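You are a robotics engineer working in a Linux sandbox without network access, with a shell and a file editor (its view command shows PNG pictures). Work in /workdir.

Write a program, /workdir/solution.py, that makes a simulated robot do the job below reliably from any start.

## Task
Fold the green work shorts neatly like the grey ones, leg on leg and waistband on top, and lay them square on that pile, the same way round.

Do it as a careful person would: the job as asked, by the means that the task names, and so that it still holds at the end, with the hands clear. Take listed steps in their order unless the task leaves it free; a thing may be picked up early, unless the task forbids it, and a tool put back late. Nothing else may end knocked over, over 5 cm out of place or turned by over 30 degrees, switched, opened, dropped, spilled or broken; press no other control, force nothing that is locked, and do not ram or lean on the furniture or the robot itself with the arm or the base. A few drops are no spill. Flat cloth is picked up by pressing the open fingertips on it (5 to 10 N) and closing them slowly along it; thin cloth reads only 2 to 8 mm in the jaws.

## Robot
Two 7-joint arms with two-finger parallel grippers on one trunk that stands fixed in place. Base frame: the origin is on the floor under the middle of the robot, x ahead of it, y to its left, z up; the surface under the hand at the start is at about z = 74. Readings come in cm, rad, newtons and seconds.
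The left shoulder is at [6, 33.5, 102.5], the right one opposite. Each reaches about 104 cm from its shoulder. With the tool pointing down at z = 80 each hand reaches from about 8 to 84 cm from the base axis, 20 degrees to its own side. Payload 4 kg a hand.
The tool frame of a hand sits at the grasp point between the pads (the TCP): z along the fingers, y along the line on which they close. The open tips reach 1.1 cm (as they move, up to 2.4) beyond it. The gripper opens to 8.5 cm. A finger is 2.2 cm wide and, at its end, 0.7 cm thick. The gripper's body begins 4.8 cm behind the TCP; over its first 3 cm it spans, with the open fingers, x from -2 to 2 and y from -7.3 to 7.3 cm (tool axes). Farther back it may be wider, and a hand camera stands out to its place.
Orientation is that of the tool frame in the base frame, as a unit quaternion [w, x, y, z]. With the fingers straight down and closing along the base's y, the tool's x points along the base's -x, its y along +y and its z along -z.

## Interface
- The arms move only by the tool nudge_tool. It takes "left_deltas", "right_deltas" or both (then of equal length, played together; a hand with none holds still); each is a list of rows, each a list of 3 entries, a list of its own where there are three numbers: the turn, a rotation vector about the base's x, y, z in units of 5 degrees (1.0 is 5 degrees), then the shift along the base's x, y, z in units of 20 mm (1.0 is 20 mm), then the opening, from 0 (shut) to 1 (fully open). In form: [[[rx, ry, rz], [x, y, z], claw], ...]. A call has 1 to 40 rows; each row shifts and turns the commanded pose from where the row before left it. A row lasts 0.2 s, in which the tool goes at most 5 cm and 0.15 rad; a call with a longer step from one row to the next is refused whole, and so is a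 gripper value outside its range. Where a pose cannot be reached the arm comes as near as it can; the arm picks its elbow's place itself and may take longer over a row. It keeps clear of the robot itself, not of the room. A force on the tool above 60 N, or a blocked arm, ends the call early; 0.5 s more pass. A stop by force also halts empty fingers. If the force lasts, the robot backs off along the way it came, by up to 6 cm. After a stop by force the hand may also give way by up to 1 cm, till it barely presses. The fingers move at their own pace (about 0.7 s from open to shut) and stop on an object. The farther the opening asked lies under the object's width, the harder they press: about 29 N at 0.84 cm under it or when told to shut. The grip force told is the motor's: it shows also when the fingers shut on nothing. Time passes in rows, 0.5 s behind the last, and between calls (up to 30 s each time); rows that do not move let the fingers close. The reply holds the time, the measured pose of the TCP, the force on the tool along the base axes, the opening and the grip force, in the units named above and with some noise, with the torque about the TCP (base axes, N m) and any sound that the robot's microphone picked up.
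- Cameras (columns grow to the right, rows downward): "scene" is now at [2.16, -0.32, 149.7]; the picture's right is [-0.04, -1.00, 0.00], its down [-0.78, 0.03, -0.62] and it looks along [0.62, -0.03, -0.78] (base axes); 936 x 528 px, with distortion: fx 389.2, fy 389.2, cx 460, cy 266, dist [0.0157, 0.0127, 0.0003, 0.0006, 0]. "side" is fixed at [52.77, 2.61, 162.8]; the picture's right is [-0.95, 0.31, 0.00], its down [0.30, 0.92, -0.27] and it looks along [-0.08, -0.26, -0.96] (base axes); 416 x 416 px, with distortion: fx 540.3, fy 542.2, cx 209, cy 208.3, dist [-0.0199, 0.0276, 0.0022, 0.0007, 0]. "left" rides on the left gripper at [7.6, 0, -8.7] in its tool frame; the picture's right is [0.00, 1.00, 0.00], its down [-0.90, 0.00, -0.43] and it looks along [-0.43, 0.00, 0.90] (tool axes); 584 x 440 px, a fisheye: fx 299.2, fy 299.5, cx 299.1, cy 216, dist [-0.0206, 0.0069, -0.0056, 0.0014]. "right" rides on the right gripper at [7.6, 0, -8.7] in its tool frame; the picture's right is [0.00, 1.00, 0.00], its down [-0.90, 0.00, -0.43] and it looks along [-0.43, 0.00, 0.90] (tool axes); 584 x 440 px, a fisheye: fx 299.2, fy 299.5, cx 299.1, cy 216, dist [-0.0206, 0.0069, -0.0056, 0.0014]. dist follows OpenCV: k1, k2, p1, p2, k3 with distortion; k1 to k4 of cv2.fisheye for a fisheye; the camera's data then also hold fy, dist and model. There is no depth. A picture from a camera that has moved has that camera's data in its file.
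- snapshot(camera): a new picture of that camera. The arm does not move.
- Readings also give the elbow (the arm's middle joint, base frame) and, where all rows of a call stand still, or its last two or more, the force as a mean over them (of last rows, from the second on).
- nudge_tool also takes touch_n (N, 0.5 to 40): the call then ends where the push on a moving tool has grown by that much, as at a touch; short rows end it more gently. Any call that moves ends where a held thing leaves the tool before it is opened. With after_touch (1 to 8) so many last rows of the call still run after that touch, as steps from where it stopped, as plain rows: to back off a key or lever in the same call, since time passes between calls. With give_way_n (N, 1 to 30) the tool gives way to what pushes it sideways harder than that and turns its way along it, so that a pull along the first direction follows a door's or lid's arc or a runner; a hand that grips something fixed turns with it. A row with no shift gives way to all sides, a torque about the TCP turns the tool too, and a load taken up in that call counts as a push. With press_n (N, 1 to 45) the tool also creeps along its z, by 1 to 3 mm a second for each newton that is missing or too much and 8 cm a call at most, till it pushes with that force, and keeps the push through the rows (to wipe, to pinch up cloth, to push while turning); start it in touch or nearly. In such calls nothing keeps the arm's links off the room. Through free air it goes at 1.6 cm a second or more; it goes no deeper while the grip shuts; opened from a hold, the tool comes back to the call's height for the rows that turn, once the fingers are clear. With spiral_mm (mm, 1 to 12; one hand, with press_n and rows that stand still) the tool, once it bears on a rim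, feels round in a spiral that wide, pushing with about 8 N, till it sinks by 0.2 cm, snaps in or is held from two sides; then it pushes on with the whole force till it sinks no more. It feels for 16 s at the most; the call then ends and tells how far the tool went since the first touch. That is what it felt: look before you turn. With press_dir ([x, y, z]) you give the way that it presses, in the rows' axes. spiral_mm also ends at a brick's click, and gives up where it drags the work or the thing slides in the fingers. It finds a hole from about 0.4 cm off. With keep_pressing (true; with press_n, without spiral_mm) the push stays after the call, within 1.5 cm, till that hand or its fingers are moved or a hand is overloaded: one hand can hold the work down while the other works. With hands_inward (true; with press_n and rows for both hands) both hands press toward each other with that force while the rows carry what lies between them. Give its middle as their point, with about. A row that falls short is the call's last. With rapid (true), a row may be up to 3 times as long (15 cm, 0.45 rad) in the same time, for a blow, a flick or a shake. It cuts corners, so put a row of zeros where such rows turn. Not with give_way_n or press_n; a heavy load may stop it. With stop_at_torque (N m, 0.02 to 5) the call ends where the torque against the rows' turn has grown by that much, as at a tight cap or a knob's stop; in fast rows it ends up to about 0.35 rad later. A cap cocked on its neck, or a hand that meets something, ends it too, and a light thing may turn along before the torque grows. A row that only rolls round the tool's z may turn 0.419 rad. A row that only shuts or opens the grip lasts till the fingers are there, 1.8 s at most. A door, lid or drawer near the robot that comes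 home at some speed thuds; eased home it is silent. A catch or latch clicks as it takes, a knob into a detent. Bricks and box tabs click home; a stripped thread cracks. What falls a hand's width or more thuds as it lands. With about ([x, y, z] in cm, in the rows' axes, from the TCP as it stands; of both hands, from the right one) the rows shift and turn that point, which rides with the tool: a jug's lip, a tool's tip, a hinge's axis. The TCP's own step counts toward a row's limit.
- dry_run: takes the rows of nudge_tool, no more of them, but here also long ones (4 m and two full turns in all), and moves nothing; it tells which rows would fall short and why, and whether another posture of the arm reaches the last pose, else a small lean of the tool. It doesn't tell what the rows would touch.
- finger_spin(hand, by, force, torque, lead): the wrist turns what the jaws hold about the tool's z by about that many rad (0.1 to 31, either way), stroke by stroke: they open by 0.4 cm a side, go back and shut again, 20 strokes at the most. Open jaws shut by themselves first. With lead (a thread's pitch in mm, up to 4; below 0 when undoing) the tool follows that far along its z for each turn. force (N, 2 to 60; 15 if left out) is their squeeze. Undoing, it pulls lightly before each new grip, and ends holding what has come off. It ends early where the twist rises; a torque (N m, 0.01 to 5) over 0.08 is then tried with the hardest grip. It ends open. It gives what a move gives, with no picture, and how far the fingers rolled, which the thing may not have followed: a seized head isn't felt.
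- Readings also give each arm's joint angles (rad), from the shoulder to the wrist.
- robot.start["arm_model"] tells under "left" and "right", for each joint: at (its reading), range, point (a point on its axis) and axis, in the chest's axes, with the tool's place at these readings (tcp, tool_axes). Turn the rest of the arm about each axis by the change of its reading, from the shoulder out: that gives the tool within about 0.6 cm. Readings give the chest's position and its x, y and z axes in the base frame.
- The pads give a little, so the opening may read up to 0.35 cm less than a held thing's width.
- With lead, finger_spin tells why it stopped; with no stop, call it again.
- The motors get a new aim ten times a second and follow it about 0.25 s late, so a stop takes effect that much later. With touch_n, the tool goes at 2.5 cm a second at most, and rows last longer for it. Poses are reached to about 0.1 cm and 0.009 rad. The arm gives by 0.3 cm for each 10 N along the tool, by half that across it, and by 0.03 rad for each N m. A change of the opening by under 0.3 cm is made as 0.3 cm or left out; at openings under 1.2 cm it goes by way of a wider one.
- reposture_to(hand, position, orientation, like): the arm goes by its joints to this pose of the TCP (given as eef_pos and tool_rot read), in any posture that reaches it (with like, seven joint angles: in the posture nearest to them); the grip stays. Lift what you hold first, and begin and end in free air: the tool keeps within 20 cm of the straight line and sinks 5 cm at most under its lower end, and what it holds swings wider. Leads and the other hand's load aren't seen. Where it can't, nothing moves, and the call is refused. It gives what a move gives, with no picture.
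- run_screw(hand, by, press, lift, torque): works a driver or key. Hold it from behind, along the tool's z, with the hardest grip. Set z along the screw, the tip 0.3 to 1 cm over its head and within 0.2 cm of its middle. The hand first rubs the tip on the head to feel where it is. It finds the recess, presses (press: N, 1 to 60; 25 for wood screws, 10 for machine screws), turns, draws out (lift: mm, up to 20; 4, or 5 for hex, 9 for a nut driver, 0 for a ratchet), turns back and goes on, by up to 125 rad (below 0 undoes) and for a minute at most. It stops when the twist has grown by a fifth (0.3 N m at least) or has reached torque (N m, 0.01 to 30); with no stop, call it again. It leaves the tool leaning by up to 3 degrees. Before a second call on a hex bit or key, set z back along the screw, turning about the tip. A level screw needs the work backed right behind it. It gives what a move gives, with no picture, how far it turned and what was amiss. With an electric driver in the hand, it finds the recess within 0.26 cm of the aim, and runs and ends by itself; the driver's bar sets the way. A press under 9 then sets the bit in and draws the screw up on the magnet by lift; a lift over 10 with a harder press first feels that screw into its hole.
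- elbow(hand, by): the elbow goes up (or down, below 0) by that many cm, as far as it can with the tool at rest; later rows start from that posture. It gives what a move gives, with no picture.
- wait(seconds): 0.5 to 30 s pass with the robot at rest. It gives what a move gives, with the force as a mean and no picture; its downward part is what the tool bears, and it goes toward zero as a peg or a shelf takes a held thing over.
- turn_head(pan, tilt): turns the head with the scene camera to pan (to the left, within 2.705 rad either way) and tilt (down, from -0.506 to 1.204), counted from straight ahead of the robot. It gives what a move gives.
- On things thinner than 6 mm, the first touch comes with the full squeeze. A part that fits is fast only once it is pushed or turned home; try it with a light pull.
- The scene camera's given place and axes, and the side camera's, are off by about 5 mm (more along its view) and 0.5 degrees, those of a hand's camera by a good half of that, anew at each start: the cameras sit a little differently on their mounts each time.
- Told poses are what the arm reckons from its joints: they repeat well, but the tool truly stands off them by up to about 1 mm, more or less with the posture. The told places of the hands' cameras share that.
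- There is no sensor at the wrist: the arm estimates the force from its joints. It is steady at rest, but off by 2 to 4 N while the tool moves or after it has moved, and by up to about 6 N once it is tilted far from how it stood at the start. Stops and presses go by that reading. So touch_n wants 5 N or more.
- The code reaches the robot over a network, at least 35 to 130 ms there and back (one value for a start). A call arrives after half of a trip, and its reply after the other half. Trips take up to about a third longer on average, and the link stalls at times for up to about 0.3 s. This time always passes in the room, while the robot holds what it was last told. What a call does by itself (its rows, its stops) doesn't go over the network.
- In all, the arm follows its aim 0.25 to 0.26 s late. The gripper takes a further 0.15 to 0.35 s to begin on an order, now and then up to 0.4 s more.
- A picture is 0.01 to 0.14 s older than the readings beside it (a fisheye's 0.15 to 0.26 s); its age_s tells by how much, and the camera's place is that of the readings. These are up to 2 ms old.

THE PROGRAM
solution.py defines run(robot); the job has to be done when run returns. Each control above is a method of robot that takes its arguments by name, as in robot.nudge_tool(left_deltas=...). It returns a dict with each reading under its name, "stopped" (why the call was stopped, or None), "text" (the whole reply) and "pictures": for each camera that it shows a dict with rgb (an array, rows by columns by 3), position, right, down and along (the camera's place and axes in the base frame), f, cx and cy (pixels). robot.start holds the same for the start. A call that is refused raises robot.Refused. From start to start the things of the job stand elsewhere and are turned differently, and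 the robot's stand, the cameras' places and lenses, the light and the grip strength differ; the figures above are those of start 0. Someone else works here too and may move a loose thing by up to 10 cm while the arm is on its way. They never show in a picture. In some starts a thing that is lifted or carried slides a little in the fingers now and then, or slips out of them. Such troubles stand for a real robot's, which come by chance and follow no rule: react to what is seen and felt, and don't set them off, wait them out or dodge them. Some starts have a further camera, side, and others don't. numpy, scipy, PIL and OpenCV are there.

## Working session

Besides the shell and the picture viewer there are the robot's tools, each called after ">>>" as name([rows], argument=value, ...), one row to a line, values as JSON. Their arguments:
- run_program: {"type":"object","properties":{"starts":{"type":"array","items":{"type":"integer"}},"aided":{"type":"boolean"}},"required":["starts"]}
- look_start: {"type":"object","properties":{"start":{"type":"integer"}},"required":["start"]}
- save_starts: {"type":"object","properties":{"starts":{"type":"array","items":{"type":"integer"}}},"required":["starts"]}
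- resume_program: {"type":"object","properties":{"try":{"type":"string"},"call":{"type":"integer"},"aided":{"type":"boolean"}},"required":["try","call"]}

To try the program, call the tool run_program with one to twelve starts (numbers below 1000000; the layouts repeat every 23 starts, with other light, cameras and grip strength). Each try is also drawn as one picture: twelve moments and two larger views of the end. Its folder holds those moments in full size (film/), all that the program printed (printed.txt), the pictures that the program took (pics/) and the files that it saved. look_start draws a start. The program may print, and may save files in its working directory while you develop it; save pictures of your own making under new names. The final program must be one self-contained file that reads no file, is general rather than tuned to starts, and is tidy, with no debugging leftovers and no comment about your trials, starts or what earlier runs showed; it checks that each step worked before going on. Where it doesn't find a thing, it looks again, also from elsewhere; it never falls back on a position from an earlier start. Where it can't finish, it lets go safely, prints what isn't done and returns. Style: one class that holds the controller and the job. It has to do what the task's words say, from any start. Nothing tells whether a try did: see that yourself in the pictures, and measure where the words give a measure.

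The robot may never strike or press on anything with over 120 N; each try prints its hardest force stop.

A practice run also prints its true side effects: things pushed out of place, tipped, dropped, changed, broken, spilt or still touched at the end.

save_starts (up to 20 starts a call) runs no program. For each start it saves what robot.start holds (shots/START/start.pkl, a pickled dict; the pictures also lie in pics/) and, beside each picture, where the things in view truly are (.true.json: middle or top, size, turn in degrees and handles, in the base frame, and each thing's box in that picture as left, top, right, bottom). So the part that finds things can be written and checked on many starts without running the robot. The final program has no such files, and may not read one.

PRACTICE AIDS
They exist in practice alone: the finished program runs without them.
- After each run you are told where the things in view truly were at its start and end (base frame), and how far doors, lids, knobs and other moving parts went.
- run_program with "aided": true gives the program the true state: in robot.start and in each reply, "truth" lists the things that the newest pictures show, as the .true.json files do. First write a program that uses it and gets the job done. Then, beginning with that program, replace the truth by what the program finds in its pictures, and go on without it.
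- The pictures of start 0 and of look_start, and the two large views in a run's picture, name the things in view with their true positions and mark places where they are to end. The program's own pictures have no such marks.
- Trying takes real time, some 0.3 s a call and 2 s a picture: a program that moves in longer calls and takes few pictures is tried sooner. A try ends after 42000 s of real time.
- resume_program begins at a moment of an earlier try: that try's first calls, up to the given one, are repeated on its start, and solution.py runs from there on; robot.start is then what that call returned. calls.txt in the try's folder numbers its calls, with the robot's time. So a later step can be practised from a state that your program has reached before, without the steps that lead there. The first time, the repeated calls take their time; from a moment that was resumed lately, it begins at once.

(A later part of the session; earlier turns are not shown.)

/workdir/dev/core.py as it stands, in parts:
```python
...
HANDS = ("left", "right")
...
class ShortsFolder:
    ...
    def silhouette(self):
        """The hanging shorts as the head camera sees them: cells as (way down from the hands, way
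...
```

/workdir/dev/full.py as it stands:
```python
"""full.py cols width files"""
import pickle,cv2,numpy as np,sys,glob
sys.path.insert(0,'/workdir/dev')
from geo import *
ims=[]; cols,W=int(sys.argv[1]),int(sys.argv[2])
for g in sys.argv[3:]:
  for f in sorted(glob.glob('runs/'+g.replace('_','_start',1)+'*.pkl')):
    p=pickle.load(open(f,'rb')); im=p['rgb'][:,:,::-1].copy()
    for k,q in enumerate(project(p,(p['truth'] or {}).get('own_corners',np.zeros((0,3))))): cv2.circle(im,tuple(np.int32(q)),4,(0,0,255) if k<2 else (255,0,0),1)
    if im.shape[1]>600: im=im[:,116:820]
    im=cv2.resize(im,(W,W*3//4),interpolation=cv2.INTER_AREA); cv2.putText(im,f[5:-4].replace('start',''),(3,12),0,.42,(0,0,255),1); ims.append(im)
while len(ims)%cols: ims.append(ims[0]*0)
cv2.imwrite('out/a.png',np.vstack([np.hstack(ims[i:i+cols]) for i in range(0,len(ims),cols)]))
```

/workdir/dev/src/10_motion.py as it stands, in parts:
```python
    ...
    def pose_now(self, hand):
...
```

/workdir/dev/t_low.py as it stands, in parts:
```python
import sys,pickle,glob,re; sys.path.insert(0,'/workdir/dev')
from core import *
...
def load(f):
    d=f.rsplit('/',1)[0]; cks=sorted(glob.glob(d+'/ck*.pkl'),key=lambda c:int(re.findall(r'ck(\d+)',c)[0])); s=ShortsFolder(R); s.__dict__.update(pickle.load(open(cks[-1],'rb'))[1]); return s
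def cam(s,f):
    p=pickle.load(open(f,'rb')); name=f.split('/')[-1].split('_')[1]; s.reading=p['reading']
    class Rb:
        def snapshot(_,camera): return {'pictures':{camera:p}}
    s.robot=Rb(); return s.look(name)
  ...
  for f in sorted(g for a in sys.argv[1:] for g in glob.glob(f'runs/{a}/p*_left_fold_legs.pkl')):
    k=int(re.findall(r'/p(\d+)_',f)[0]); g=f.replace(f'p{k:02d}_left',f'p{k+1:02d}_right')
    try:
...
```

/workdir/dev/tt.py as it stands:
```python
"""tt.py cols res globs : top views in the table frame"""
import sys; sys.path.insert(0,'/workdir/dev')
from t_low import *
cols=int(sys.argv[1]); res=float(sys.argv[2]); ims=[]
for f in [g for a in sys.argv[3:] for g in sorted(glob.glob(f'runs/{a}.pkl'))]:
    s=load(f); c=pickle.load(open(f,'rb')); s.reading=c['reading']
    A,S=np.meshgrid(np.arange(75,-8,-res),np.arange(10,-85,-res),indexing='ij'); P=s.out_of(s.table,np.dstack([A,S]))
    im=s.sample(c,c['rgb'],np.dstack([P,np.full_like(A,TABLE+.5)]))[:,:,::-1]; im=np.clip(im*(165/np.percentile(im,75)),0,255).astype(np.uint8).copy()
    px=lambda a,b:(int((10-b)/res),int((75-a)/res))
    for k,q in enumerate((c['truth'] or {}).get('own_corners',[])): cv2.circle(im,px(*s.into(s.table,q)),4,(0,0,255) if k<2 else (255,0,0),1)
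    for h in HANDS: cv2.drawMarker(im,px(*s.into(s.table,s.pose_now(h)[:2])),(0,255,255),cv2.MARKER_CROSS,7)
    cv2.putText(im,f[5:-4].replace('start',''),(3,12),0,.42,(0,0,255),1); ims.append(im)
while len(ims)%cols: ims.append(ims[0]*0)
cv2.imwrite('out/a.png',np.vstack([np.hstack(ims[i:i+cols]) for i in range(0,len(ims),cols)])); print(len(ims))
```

```bash
cd /workdir && sed -n '/== take_lowest at call 16/,/== recover/p' runs/073_start54/log.txt | cut -c1-250; sed -n '/== take_lowest at call 52/,$p' runs/073_start54/log.txt | cut -c1-250;  sed -n '/== take_lowest at call 16/,/== recover/p' runs/073_start77/log.txt | cut -c1-250; grep "# work" runs/073_start{54,77}/log.txt; python dev/full.py 3 620 073_54/p06 073_54/p07 073_54/p08 073_77/p06 073_77/p07 073_77/p08
```

```text
== take_lowest at call 16 t=28
  17 t=35/452  l [53.0, -43.4, 144.8] F[-1, -1, -4] g0.35  
  18 t=36/485   
  19 snap p06 scene [[43.2, -45.4, 108.1], [50.2, -52.8, 125.9], [50.3, -50.7, 118.5], [50.9, -38.4, 109.8]] 147.6
  20 t=40/601  l [45.2, -11.9, 102.4] F[2, 0, -3] g0.35  
  21 t=42/628   
  22 snap p07 scene [[34.8, -19.6, 74.2], [48.9, -18.9, 78.9], [45.4, -12.6, 74.6], [42.5, -9.9, 74.1]] 105.3
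  23 t=47/741  r [48.7, -25.2, 90.8] F[1, 1, 2] g5.05  
  24 snap p08 right [[34.8, -19.6, 74.2], [49.3, -18.8, 79.0], [45.4, -12.5, 74.6], [42.5, -9.9, 74.1]] 105.3
   # tip [47.6, -26.1] [50.0, -18.5] 159.0
  25 t=50/833  r [48.5, -18.9, 90.8] F[0, -1, 2] g5.0  right hand out of reach, approached as far as the arm can: row 10 (row 10: the arm would meet the other arm; short by 0.8 cm and 0.122 rad) 
  26 snap p09 right [[34.8, -19.6, 74.2], [51.0, -13.8, 79.5], [45.0, -11.8, 74.5], [42.5, -9.9, 74.1]] 105.3
   # tip [50.0, -18.5] [50.8, -11.9] 162.4
  27 t=52/863  r [48.5, -18.9, 90.8] F[0, -2, 2] g5.0  right hand out of reach, approached as far as the arm can: row 2 (row 2: the arm would meet the other arm; short by 0.8 cm and 0.122 rad) 
!! FAIL a move fell 7 cm short (None)
== recover at call 27 t=52
== take_lowest at call 52 t=104
  53 t=107/2193  r [33.8, -82.4, 102.4] F[1, -2, 2] g5.05  
  54 t=112/2308  l [53.2, -43.8, 145.8] F[-1, 0, -3] g0.33  
  55 t=113/2339   
  56 snap p16 scene [[43.0, -43.3, 108.7], [56.0, -53.2, 126.2], [51.5, -52.2, 119.7], [53.6, -43.2, 110.6]] 148.3
  57 t=118/2458  l [45.1, -11.8, 103.9] F[1, 0, -4] g0.33  
  58 t=119/2492   
  59 snap p17 scene [[34.1, -15.8, 74.2], [49.2, -17.2, 79.7], [46.8, -11.7, 76.1], [45.6, -9.1, 74.1]] 106.8
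  60 t=123/2591  r [48.2, -24.7, 90.8] F[-1, 1, 1] g5.05  
  61 snap p18 right [[34.1, -15.8, 74.2], [49.3, -17.4, 79.7], [46.8, -11.9, 76.1], [45.6, -9.1, 74.1]] 106.8
   # tip [47.0, -25.9] [43.0, -22.1] 135.0
  62 t=127/2679  r [41.9, -21.1, 90.8] F[2, 0, 1] g5.0  
  63 snap p19 right [[34.1, -15.8, 74.2], [49.9, -14.2, 79.8], [47.2, -11.5, 76.1], [45.6, -9.1, 74.1]] 106.8
   # tip [43.0, -22.1] [37.0, -18.7] 96.9
  64 t=132/2872  r [38.5, -18.1, 90.7] F[2, -1, 1] g5.05 stopped in row 19 (left hand): the arm was blocked (hand on the other arm); the commanded pose is now the measured one 
!! FAIL a move fell 2 cm short (stopped in row 19 (left hand): the arm was blocked (hand on the other arm); the commanded pose is now the measured one)
  65 snap p20 scene [[30.3, -4.8, 74.1], [40.1, -17.4, 76.4], [41.9, -14.9, 75.4], [41.9, -14.3, 74.2]] 106.0
END
== take_lowest at call 16 t=31
  17 t=36/540  l [53.4, -43.1, 145.0] F[0, 1, -3] g0.15  
  18 t=37/558   
  19 snap p06 scene [[49.5, -36.8, 92.3], [44.5, -46.2, 103.3], [53.1, -52.2, 135.6], [59.1, -50.6, 116.8]] 145.2
  20 t=41/616  l [45.3, -11.7, 120.8] F[0, 0, -2] g0.15  
  21 t=42/631   
  22 snap p07 scene [[44.9, -14.7, 74.1], [34.9, -10.5, 79.2], [45.8, -20.2, 109.4], [47.3, -19.3, 90.7]] 120.2
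  23 t=47/695  r [76.0, -31.0, 90.7] F[-2, 0, 1] g5.05  
  24 snap p08 right [[44.9, -14.7, 74.1], [35.0, -11.5, 79.1], [45.9, -20.3, 109.5], [47.7, -19.3, 90.7]] 120.2
!! FAIL the cloth is not where it was
== recover at call 24 t=47
runs/073_start54/log.txt:   # work [13.0, -35.3] 20.0 43.0 pile [11.1, -60.6] 0.2
runs/073_start77/log.txt:   # work [13.0, -33.8] 20.0 43.0 pile [11.2, -59.7] 1.4
```

View /workdir/out/a.png

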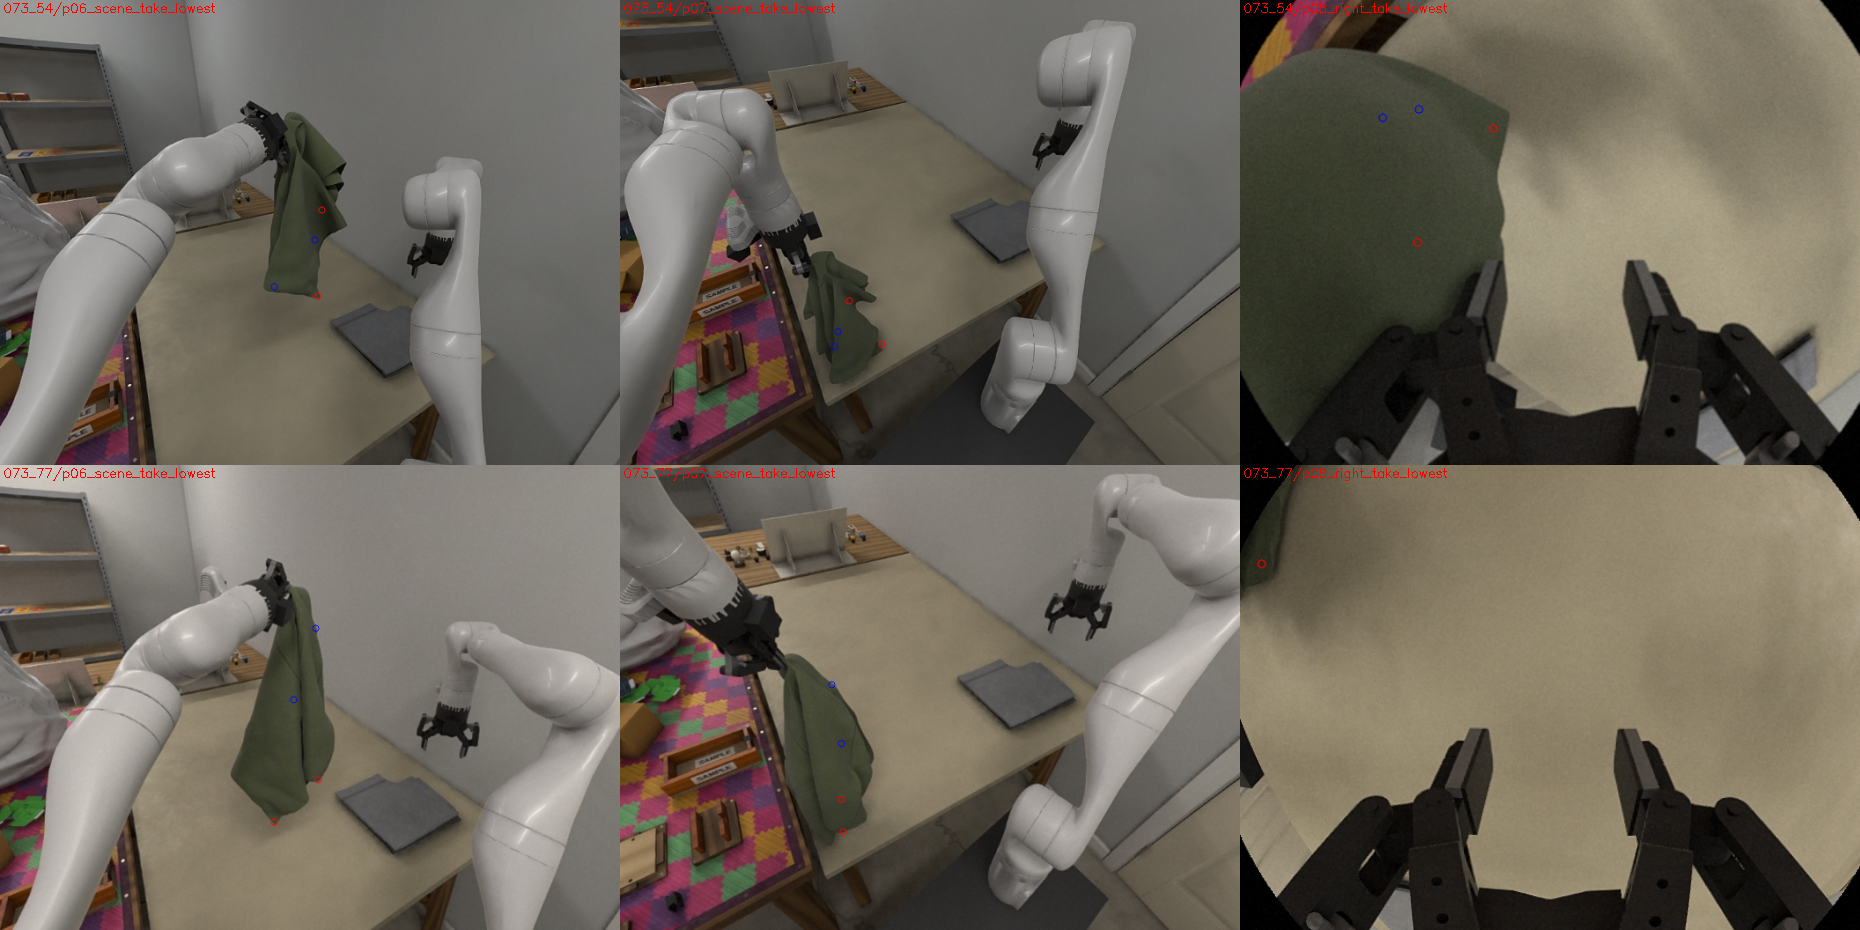

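```bash
cd /workdir && cat > dev/t_len.py <<'E'
import sys; sys.path.insert(0,'/workdir/dev')
from t_low import *
for f in sorted(g for a in sys.argv[1:] for g in glob.glob(f'runs/{a}/p*_scene_take_lowest.pkl')):
    s=load(f); c=cam(s,f); T=np.array((c['truth'] or {}).get('own_corners',[]))
    h=max(HANDS,key=lambda h:s.pose_now(h)[2]); p=s.pose_now(h)
    if p[2]<144 or not len(T): continue
    s.held={h:0}; s.turn_head=lambda *a:0
    try: cells=s.silhouette()
    except Exception as e: continue
    k=T[:,2].argmin(); t=T[k]; d=np.linalg.norm(p[:2]); off=d-t[:2]@p[:2]/d
    app=(149.7-t[2])*(d-2)/(d-2-off)-(149.7-p[2])
    n=int(re.findall(r'/p(\d+)_',f)[0]); g=f.replace(f'p{n:02d}_',f'p{n+1:02d}_')
    try: c2=cam(s,g); T2=np.array(c2['truth']['own_corners'])[k]; q=s.pose_now(h); after='end z %.0f trail %.0f tipdist %.0f'%(q[2],np.linalg.norm(q[:2]-p[:2]),np.linalg.norm(T2[:2]-q[:2]))
    except Exception: after=''
    if abs(app-cells[:,0].max())<2.5: print(f[5:20].replace('start',''),h[0],'d %.0f lean %.0f meas %.0f true %.0f off %.0f'%(d,np.linalg.norm(p[4:]),cells[:,0].max(),p[2]-t[2],off),after)
E
python dev/t_len.py '066*' '073*'
```

```text
066_10/p06 l d 81 lean 99 meas 68 true 63 off 5 end z 113 trail 46 tipdist 28
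066_12/p06 l d 80 lean 88 meas 66 true 62 off 2 end z 112 trail 46 tipdist 38
066_15/p06 l d 73 lean 81 meas 70 true 62 off 8 end z 113 trail 46 tipdist 36
066_16/p06 l d 62 lean 66 meas 62 true 63 off -4 end z 111 trail 41 tipdist 45
066_18/p06 l d 81 lean 70 meas 62 true 63 off -2 end z 112 trail 41 tipdist 44
066_19/p24 r d 71 lean 58 meas 66 true 61 off 4 end z 113 trail 43 tipdist 28
066_19/p31 l d 71 lean 99 meas 60 true 61 off -2 end z 109 trail 41 tipdist 29
066_28/p06 l d 77 lean 64 meas 62 true 64 off -3 end z 112 trail 40 tipdist 44
066_28/p11 l d 77 lean 64 meas 65 true 63 off 3 end z 115 trail 41 tipdist 38
066_28/p16 l d 77 lean 64 meas 68 true 64 off 5 end z 117 trail 41 tipdist 33
066_28/p36 l d 77 lean 64 meas 40 true 37 off 6 end z 92 trail 41 tipdist 16
066_31/p06 l d 72 lean 99 meas 53 true 52 off -1 end z 109 trail 35 tipdist 18
066_40/p06 l d 73 lean 83 meas 65 true 62 off 2 end z 112 trail 48 tipdist 40
073_100/p0 l d 72 lean 96 meas 66 true 63 off -0 end z 122 trail 34 tipdist 25
073_100/p4 r d 74 lean 58 meas 67 true 63 off 4 end z 113 trail 47 tipdist 30
073_24/p06 l d 76 lean 93 meas 68 true 62 off 6 end z 113 trail 47 tipdist 27
073_32/p06 l d 78 lean 84 meas 62 true 64 off -4 end z 108 trail 44 tipdist 47
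073_33/p26 r d 73 lean 72 meas 60 true 53 off 6 end z 106 trail 48 tipdist 29
073_33/p30 l d 82 lean 95 meas 56 true 59 off -6 end z 101 trail 47 tipdist 48
073_41/p06 l d 81 lean 70 meas 58 true 62 off -6 end z 108 trail 41 tipdist 47
073_42/p24 r d 72 lean 58 meas 60 true 60 off 1 end z 109 trail 43 tipdist 40
073_42/p36 l d 71 lean 94 meas 26 true 30 off -10 end z 92 trail 41 tipdist 24
073_51/p06 l d 78 lean 66 meas 68 true 63 off 6 end z 117 trail 41 tipdist 32
073_51/p11 l d 78 lean 66 meas 70 true 63 off 7 end z 117 trail 41 tipdist 33
073_51/p16 l d 79 lean 66 meas 70 true 64 off 7 end z 117 trail 41 tipdist 33
073_51/p25 l d 79 lean 66 meas 58 true 61 off -4 end z 109 trail 41 tipdist 46
073_54/p06 l d 71 lean 95 meas 44 true 37 off 9 end z 100 trail 35 tipdist 13
073_54/p10 l d 71 lean 95 meas 44 true 37 off 9 end z 99 trail 35 tipdist 13
073_54/p13 l d 71 lean 95 meas 44 true 37 off 9 end z 101 trail 35 tipdist 12
073_54/p16 l d 71 lean 95 meas 46 true 37 off 10 end z 102 trail 35 tipdist 12
073_67/p06 l d 73 lean 95 meas 62 true 62 off -1 end z 110 trail 44 tipdist 40
073_67/p42 r d 73 lean 61 meas 48 true 47 off 3 end z 96 trail 43 tipdist 32
073_68/p06 l d 74 lean 96 meas 68 true 62 off 4 end z 116 trail 42 tipdist 25
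073_68/p17 r d 70 lean 59 meas 48 true 49 off 0 end z 94 trail 45 tipdist 38
073_74/p06 l d 78 lean 64 meas 67 true 63 off 3 end z 117 trail 41 tipdist 33
073_74/p34 l d 78 lean 64 meas 72 true 62 off 8 end z 117 trail 41 tipdist 20
073_74/p39 l d 78 lean 64 meas 66 true 65 off -1 end z 116 trail 41 tipdist 35
073_77/p06 l d 71 lean 95 meas 62 true 53 off 9 end z 119 trail 34 tipdist 3
073_77/p09 l d 71 lean 95 meas 60 true 54 off 7 end z 116 trail 34 tipdist 4
073_77/p12 l d 71 lean 95 meas 61 true 54 off 8 end z 117 trail 34 tipdist 2
073_77/p15 l d 71 lean 95 meas 62 true 54 off 8 end z 118 trail 34 tipdist 2
```

```bash
cd /workdir && cat dev/t_cls.py | head -30; python dev/t_cls.py '073*' | cut -c1-170
```

```text
import sys; sys.path.insert(0,'/workdir/dev')
from t_low import *
rows=[]
for f in sorted(g for a in sys.argv[1:] for g in glob.glob(f'runs/{a}/p*_scene_stretch.pkl')):
    try:
        s=load(f); p=pickle.load(open(f,'rb')); cam(s,f); s.held={'left':0,'right':0}; s.turn_head=lambda p:None
        c=s.silhouette()
    except Exception as e: continue
    lab=''
    if p['truth']:
        C=np.array(p['truth']['own_corners']); k=[]; dd=[]
        for h in HANDS:
            d=np.linalg.norm(C-s.pose_now(h)[:3],axis=1); k.append(d.argmin()); dd.append(d.min())
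        lab={(3,0):'seam',(2,1):'seam',(0,3):'seamR',(1,2):'seamR',(3,1):'diag',(2,0):'diag',(1,3):'diagR',(0,2):'diagR',(0,1):'HH',(1,0):'HH'}.get(tuple(k),'other')
        if max(dd)>9: lab='x'+lab
        lab=f'{lab:7s} {dd[0]:4.0f} {dd[1]:4.0f}'
    deep=c[c[:,0]>32]; D=lambda a:c[abs(c[:,1]-a)<2,0].max(initial=0)
    rows.append(f"{'n' if s.span()<44 else 'w'} {lab} span {s.span():.0f} sag {c[abs(c[:,1])<4,0].min(initial=50):5.1f} L {D(13):4.0f} M {D(0):4.0f} R {D(-13):4.0f} max {c[:,0].max():4.0f} at {c[c[:,0].argmax(),1]:4.0f} cen {deep[:,1].mean() if len(deep) else 0:5.1f} a {len(c)/4:5.0f} {f[5:21]}")
print('\n'.join(sorted(rows)))
n HH         2    3 span 43 sag  17.5 L   41 M   44 R   38 max   44 at   -6 cen   1.0 a  1077 073_start68/p24_
n HH         2    4 span 43 sag  14.5 L   45 M   49 R   48 max   49 at  -10 cen  -0.6 a  1578 073_start33/p33_
n HH         2    9 span 43 sag   7.0 L   42 M   34 R   16 max   44 at   10 cen   8.9 a   990 073_start68/p12_
n diag       0    2 span 43 sag  14.0 L   49 M   48 R   28 max   50 at    8 cen  10.6 a  1412 073_start33/p09_
n diag       1    1 span 43 sag  12.5 L   48 M   49 R   28 max   50 at    6 cen  11.1 a  1314 073_start100/p09
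n diag       1    1 span 43 sag  13.0 L   46 M   46 R   24 max   46 at    2 cen  11.7 a  1205 073_start51/p28_
n diag       1    1 span 43 sag  14.5 L   45 M   46 R   26 max   46 at    6 cen  12.1 a  1306 073_start74/p09_
n diag       1    2 span 43 sag  11.5 L   46 M   46 R   26 max   46 at    0 cen  11.0 a  1236 073_start51/p23_
n diag       1    2 span 43 sag  13.5 L   48 M   47 R   28 max   49 at    8 cen  11.5 a  1289 073_start42/p09_
n diag       1    3 span 43 sag  11.0 L   47 M   44 R   21 max   50 at   18 cen  12.0 a  1282 073_start68/p27_
n diag       1    3 span 43 sag  13.0 L   46 M   44 R   22 max   46 at   13 cen   7.1 a  1179 073_start41/p10_
n diag       1    3 span 43 sag  14.0 L   47 M   49 R   26 max   50 at    2 cen  11.8 a  1346 073_start33/p36_
n diag       2    1 span 43 sag  13.0 L   46 M   48 R   26 max   48 at    0 cen  12.1 a  1291 073_start51/p14_
n diag       2    1 span 43 sag  14.5 L   46 M   47 R   26 max   48 at   20 cen  11.6 a  1316 073_start51/p09_
n diag       2    2 span 43 sag  13.0 L   47 M   46 R   25 max   48 at   16 cen  10.9 a  1294 073_start51/p19_
n diag       2    3 span 43 sag  11.0 L   50 M   48 R   26 max   50 at   10 cen  10.7 a  1355 073_start67/p09_
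n diag       2    3 span 43 sag  14.5 L   48 M   48 R   27 max   50 at    7 cen  11.9 a  1358 073_start32/p09_
n diag       2    8 span 43 sag   6.5 L   47 M   41 R   38 max   47 at   10 cen   4.1 a  1239 073_start68/p09_
n diag       4    4 span 43 sag  12.5 L   45 M   39 R   22 max   53 at   17 cen  12.8 a  1188 073_start42/p27_
n diag       4    6 span 43 sag  12.5 L   42 M   36 R   22 max   42 at   14 cen   9.8 a  1051 073_start74/p37_
n seam       0    1 span 43 sag  -1.5 L   50 M   56 R   18 max   56 at   -3 cen   4.0 a  1557 073_start33/p12_
n seam       1    1 span 43 sag  -1.5 L   51 M   56 R   18 max   57 at   -3 cen   5.4 a  1758 073_start68/p31_
n seam       1    1 span 43 sag  -2.0 L   46 M   55 R   20 max   56 at   -4 cen   3.1 a  1382 073_start74/p12_
n seam       1    1 span 43 sag  -2.5 L   47 M   54 R   19 max   54 at   -2 cen   4.7 a  1506 073_start41/p13_
n seam       1    2 span 43 sag  -0.5 L   48 M   52 R   19 max   52 at   -1 cen   5.7 a  1525 073_start32/p12_
n seam       1    3 span 43 sag  -1.0 L   49 M   50 R   20 max   52 at    7 cen   6.5 a  1450 073_start42/p12_
n seam       2    0 span 43 sag  -2.0 L   50 M   64 R   23 max   66 at   -6 cen   6.5 a  1962 073_start32/p30_
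n seam       2    1 span 43 sag   2.0 L   52 M   56 R   20 max   56 at   -2 cen   6.8 a  1471 073_start100/p12
n seam       2    1 span 43 sag  -0.5 L   50 M   58 R   48 max   58 at   -1 cen   1.9 a  1421 073_start24/p12_
n seam       2    1 span 43 sag  -1.5 L   52 M   60 R   21 max   60 at   -3 cen   8.6 a  1850 073_start100/p26
n seam       2    1 span 43 sag  -2.0 L   50 M   64 R   20 max   64 at   -4 cen   6.2 a  1806 073_start32/p15_
n seam       2    2 span 43 sag  -2.0 L   49 M   52 R   19 max   52 at   -2 cen   6.3 a  1544 073_start67/p13_
n seam       2    5 span 43 sag   0.5 L   35 M   43 R   54 max   54 at  -12 cen  -2.7 a  1390 073_start42/p31_
n xdiag      2    9 span 43 sag   9.5 L   50 M   46 R   20 max   50 at   16 cen   7.6 a  1380 073_start24/p09_
n xdiag      4   22 span 43 sag   7.0 L   35 M   36 R   29 max   40 at    6 cen   5.5 a  1266 073_start74/p33_
n xdiagR     1   11 span 43 sag   3.5 L   19 M   32 R   35 max   35 at  -14 cen  -9.9 a   944 073_start68/p20_
n xdiagR     3   13 span 43 sag   5.0 L   16 M   18 R   20 max   20 at  -14 cen   0.0 a   605 073_start33/p29_
n xseam      3   23 span 43 sag   4.5 L   32 M   37 R   28 max   40 at    4 cen   3.9 a  1147 073_start74/p29_
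n xseamR     3   10 span 42 sag  -2.5 L    8 M   44 R   45 max   46 at   -8 cen  -9.7 a  1078 073_start68/p16_
```

```bash
cd /workdir && python dev/tt.py 6 0.32 '073_start68/p*take_waist' '073_start33/p*take_waist' '073_start51/p*scene_take_apex' '073_start74/p1*take_apex' '073_start68/p0[45]*' '073_start54/p0[45]*' '073_start77/p0[45]*'; grep -h -m1 "# tip" runs/073_start{68,54,77,100}/log.txt
```

```text
24
   # tip [65.9, -21.9] [65.1, -21.5] 166.1
   # tip [70.1, -35.8] [69.7, -35.8] 162.6
   # tip [69.8, -35.6] [68.2, -37.4] -141.7
   # tip [70.0, -36.4] [70.2, -36.0] 161.7
```

View /workdir/out/a.png

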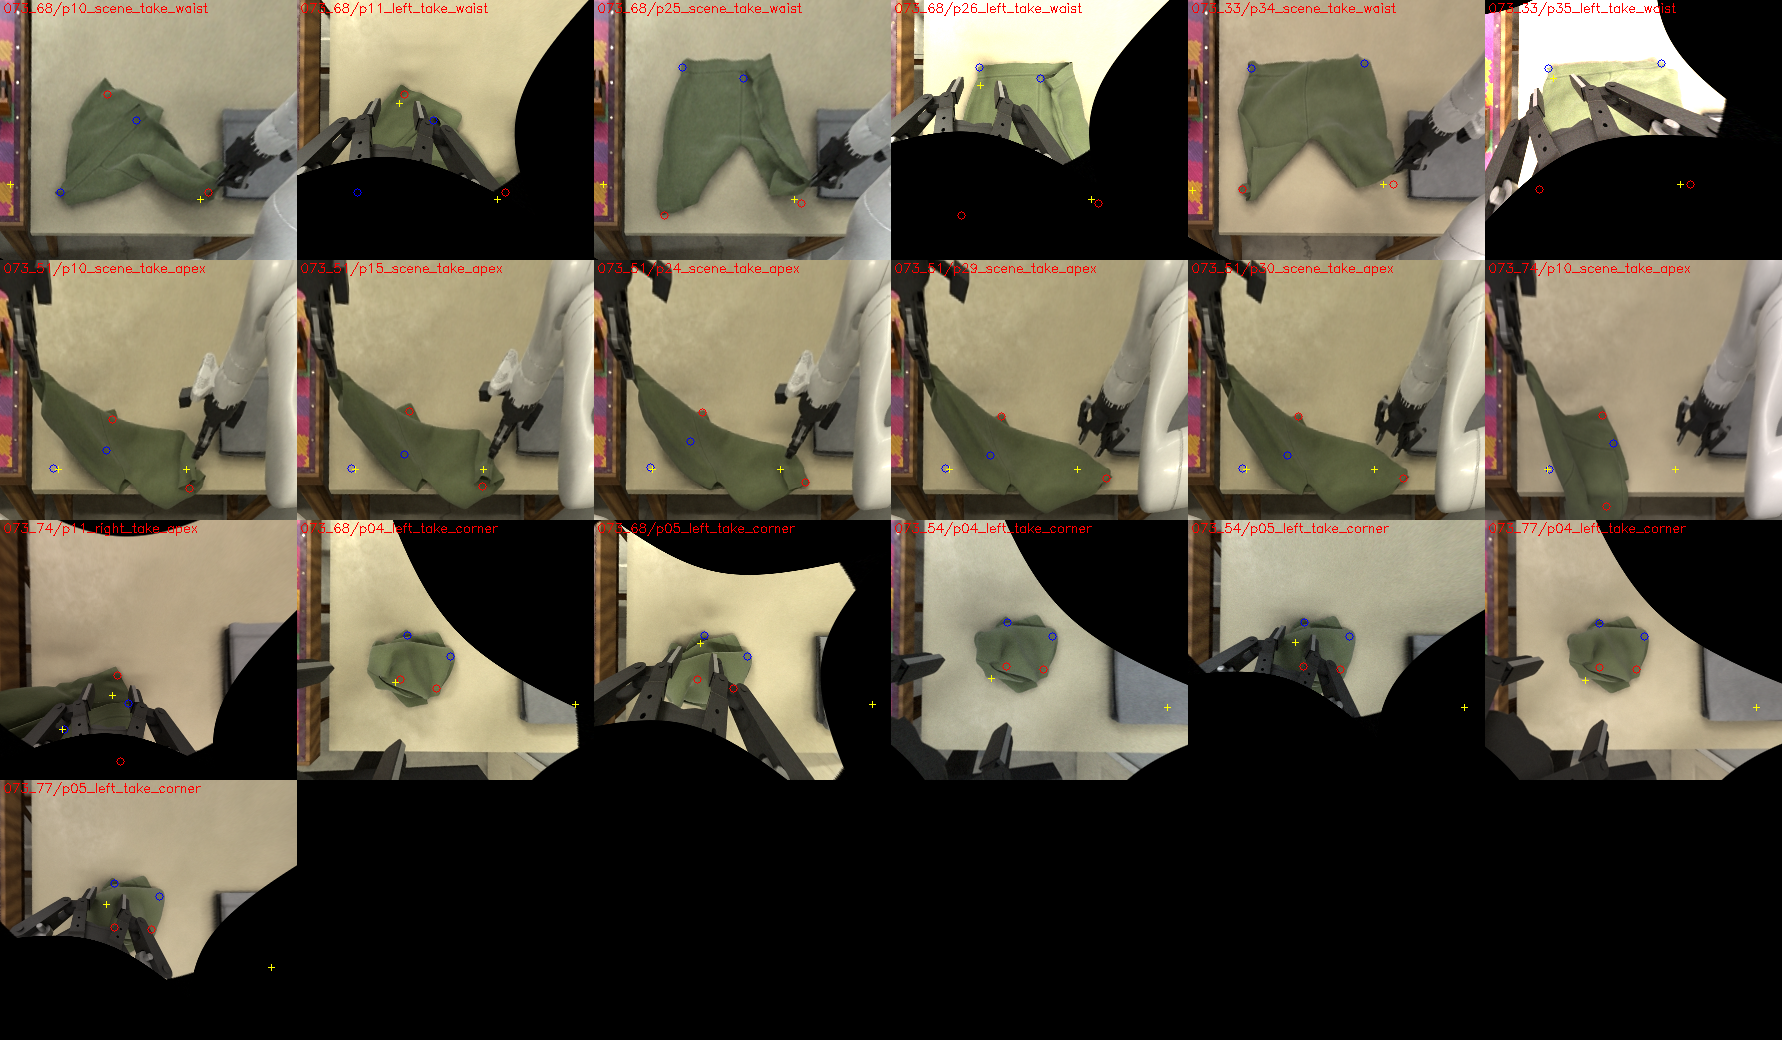

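```bash
cd /workdir && python dev/t_mid.py '073_start100' '073_start33' '073_start42' '073_start67'; sed -n '/== lay_on_pile/,/== check_pile/p' runs/073_start42/log.txt | cut -c1-330; sed -n '/== lay_on_pile/,/== check_pile/p' runs/073_start100/log.txt | cut -c1-230
```

```text
073_start100/ck130.pkl out 10 awayR -4 awayL -66 dR 55 dL 80
  rt 0  | 20: 6.3 L39/66 R14/28 | 30: 9.0 L28/62 R14/28 | 40: 11.2 L23/61 R14/28 | 50: 13.1 L20/61 R14/28 | 60: 14.7 L26/43 R14/28 | 70: 16.9 L26/40 R14/28
  rt 10  | 20: 6.2 L39/66 R14/30 | 30: 9.0 L28/62 R14/30 | 40: 11.2 L23/61 R14/30 | 50: 13.1 L20/61 R14/30 | 60: 14.7 L26/43 R14/30 | 70: 16.9 L26/40 R14/30
073_start33/ck76.pkl out 23 awayR 19 awayL -52 dR 67 dL 69
  rt 0  | 0: 14.0 L20/69 R20/31 | 20: 14.6 L26/52 R20/31 | 30: 16.2 L38/40 R20/31 | 40: 18.1 L32/32 R20/31 | 50: 15.3 L20/39 R14/42 | 60: 15.3 L20/35 R8/54 | 70: 15.2 L20/33 R8/54
  rt 10  | 0: 14.2 L20/69 R20/32 | 20: 15.7 L26/52 R26/22 | 30: 17.2 L38/40 R26/22 | 40: 19.4 L32/32 R26/22 | 50: 15.8 L20/39 R14/43 | 60: 15.8 L20/35 R14/43 | 70: 15.8 L20/33 R14/43
073_start42/ck73.pkl out 6 awayR 3 awayL -64 dR 54 dL 73
  rt 0  | 0: 11.5 L16/76 R14/26 | 20: 14.3 L8/74 R14/26 | 30: 14.5 L7/74 R8/37 | 40: 14.8 L14/57 R14/26 | 50: 16.5 L26/32 R14/26 | 60: 17.7 L20/40 R14/26 | 70: 18.4 L20/39 R14/26
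  rt 10  | 0: 11.6 L16/76 R14/27 | 20: 14.6 L8/74 R14/27 | 30: 14.5 L8/72 R14/27 | 40: 14.9 L14/57 R14/27 | 50: 16.7 L26/32 R14/27 | 60: 17.8 L20/40 R14/27 | 70: 19.2 L20/39 R14/27
073_start67/ck141.pkl out 6 awayR 6 awayL -63 dR 54 dL 70
  rt 0  | 0: 14.4 L8/73 R14/26 | 20: 14.4 L8/67 R14/26 | 30: 14.7 L8/65 R8/37 | 40: 15.8 L26/34 R14/26 | 50: 17.2 L20/39 R14/26 | 60: 18.8 L20/36 R14/26 | 70: 19.6 L20/35 R8/37
  rt 10  | 0: 14.6 L8/73 R14/27 | 20: 14.7 L8/67 R14/27 | 30: 14.8 L14/56 R14/27 | 40: 16.0 L26/34 R14/27 | 50: 17.4 L20/39 R14/27 | 60: 19.0 L20/36 R14/27 | 70: 19.7 L20/35 R8/37
== lay_on_pile at call 78 t=162
   # swing 0 5 28 [5.1, -4.6]
  79 t=163/2843  l [37.7, -32.0, 81.3] F[5, 0, 0] g0.69 r [59.8, -30.7, 81.4] F[-4, 1, 1] g0.76  
  80 t=169/3057  l [41.2, -34.7, 102.7] F[3, 1, -2] g0.69 r [63.2, -40.7, 104.5] F[-5, 2, -2] g0.76  left hand out of reach, approached as far as the arm can: row 9 (row 9: the arm would meet the other arm; short by 1.9 cm and 0.052 rad) 
  81 t=173/3223  l [59.3, -51.2, 105.7] F[3, 3, -4] g0.64 r [65.1, -73.2, 107.3] F[-3, 3, 0] g0.76  
  82 t=175/3256   
  83 snap p19 scene [[69.0, -76.2, 86.2], [64.3, -79.6, 88.7], [68.3, -66.7, 83.0], [64.9, -67.7, 82.1]] 108.1
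   # parcel 22.5 626.2
  84 t=180/3455  l [31.6, -59.0, 81.6] F[3, 1, 1] g0.64 r [27.0, -81.4, 82.6] F[-3, 2, 1] g0.71  
  85 t=182/3500  l [31.6, -59.0, 81.6] F[4, 0, 0] g3.52 r [27.0, -81.4, 82.6] F[-2, 1, 0] g3.52  
  86 t=183/3537  l [29.5, -51.5, 91.8] F[3, 1, -1] g3.52 r [26.9, -81.4, 96.6] F[-2, 0, -1] g3.52  
== check_pile at call 86 t=183
== lay_on_pile at call 135 t=279
   # swing 7 -4 48 [4.9, -5.1]
  136 t=280/4746  l [37.8, -39.1, 80.9] F[2, 2, -3] g0.63 r [59.9, -37.5, 81.2] F[-6, 1, -2] g0.69  
  137 t=286/4884  l [58.2, -52.4, 105.9] F[-1, 4, -4] g0.49 r [68.8, -72.2, 107.5] F[-2, 1, -3] g0.69  
  138 t=287/4913   
  139 snap p35 scene [[73.3, -77.4, 88.2], [71.0, -78.9, 88.7], [70.7, -62.8, 83.3], [69.9, -65.6, 82.2]] 107.7
   # parcel 30.0 294.2
  140 t=293/5079  l [40.7, -61.8, 87.2] F[-2, 1, -4] g0.49 r [34.0, -83.1, 83.2] F[2, 3, -1] g0.63  
  141 t=294/5120  l [40.9, -61.8, 87.2] F[-2, 3, -3] g3.46  
  142 t=295/5158  l [37.7, -53.2, 94.0] F[0, 1, -3] g3.46  
  143 t=298/5219  r [33.1, -90.2, 83.1] F[-2, 3, -3] g0.69  
  144 t=299/5251  r [33.1, -90.2, 83.1] F[0, 0, -3] g3.46  
  145 t=300/5277  r [33.1, -90.1, 97.2] F[-2, 1, -4] g3.43  
== check_pile at call 145 t=300
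```

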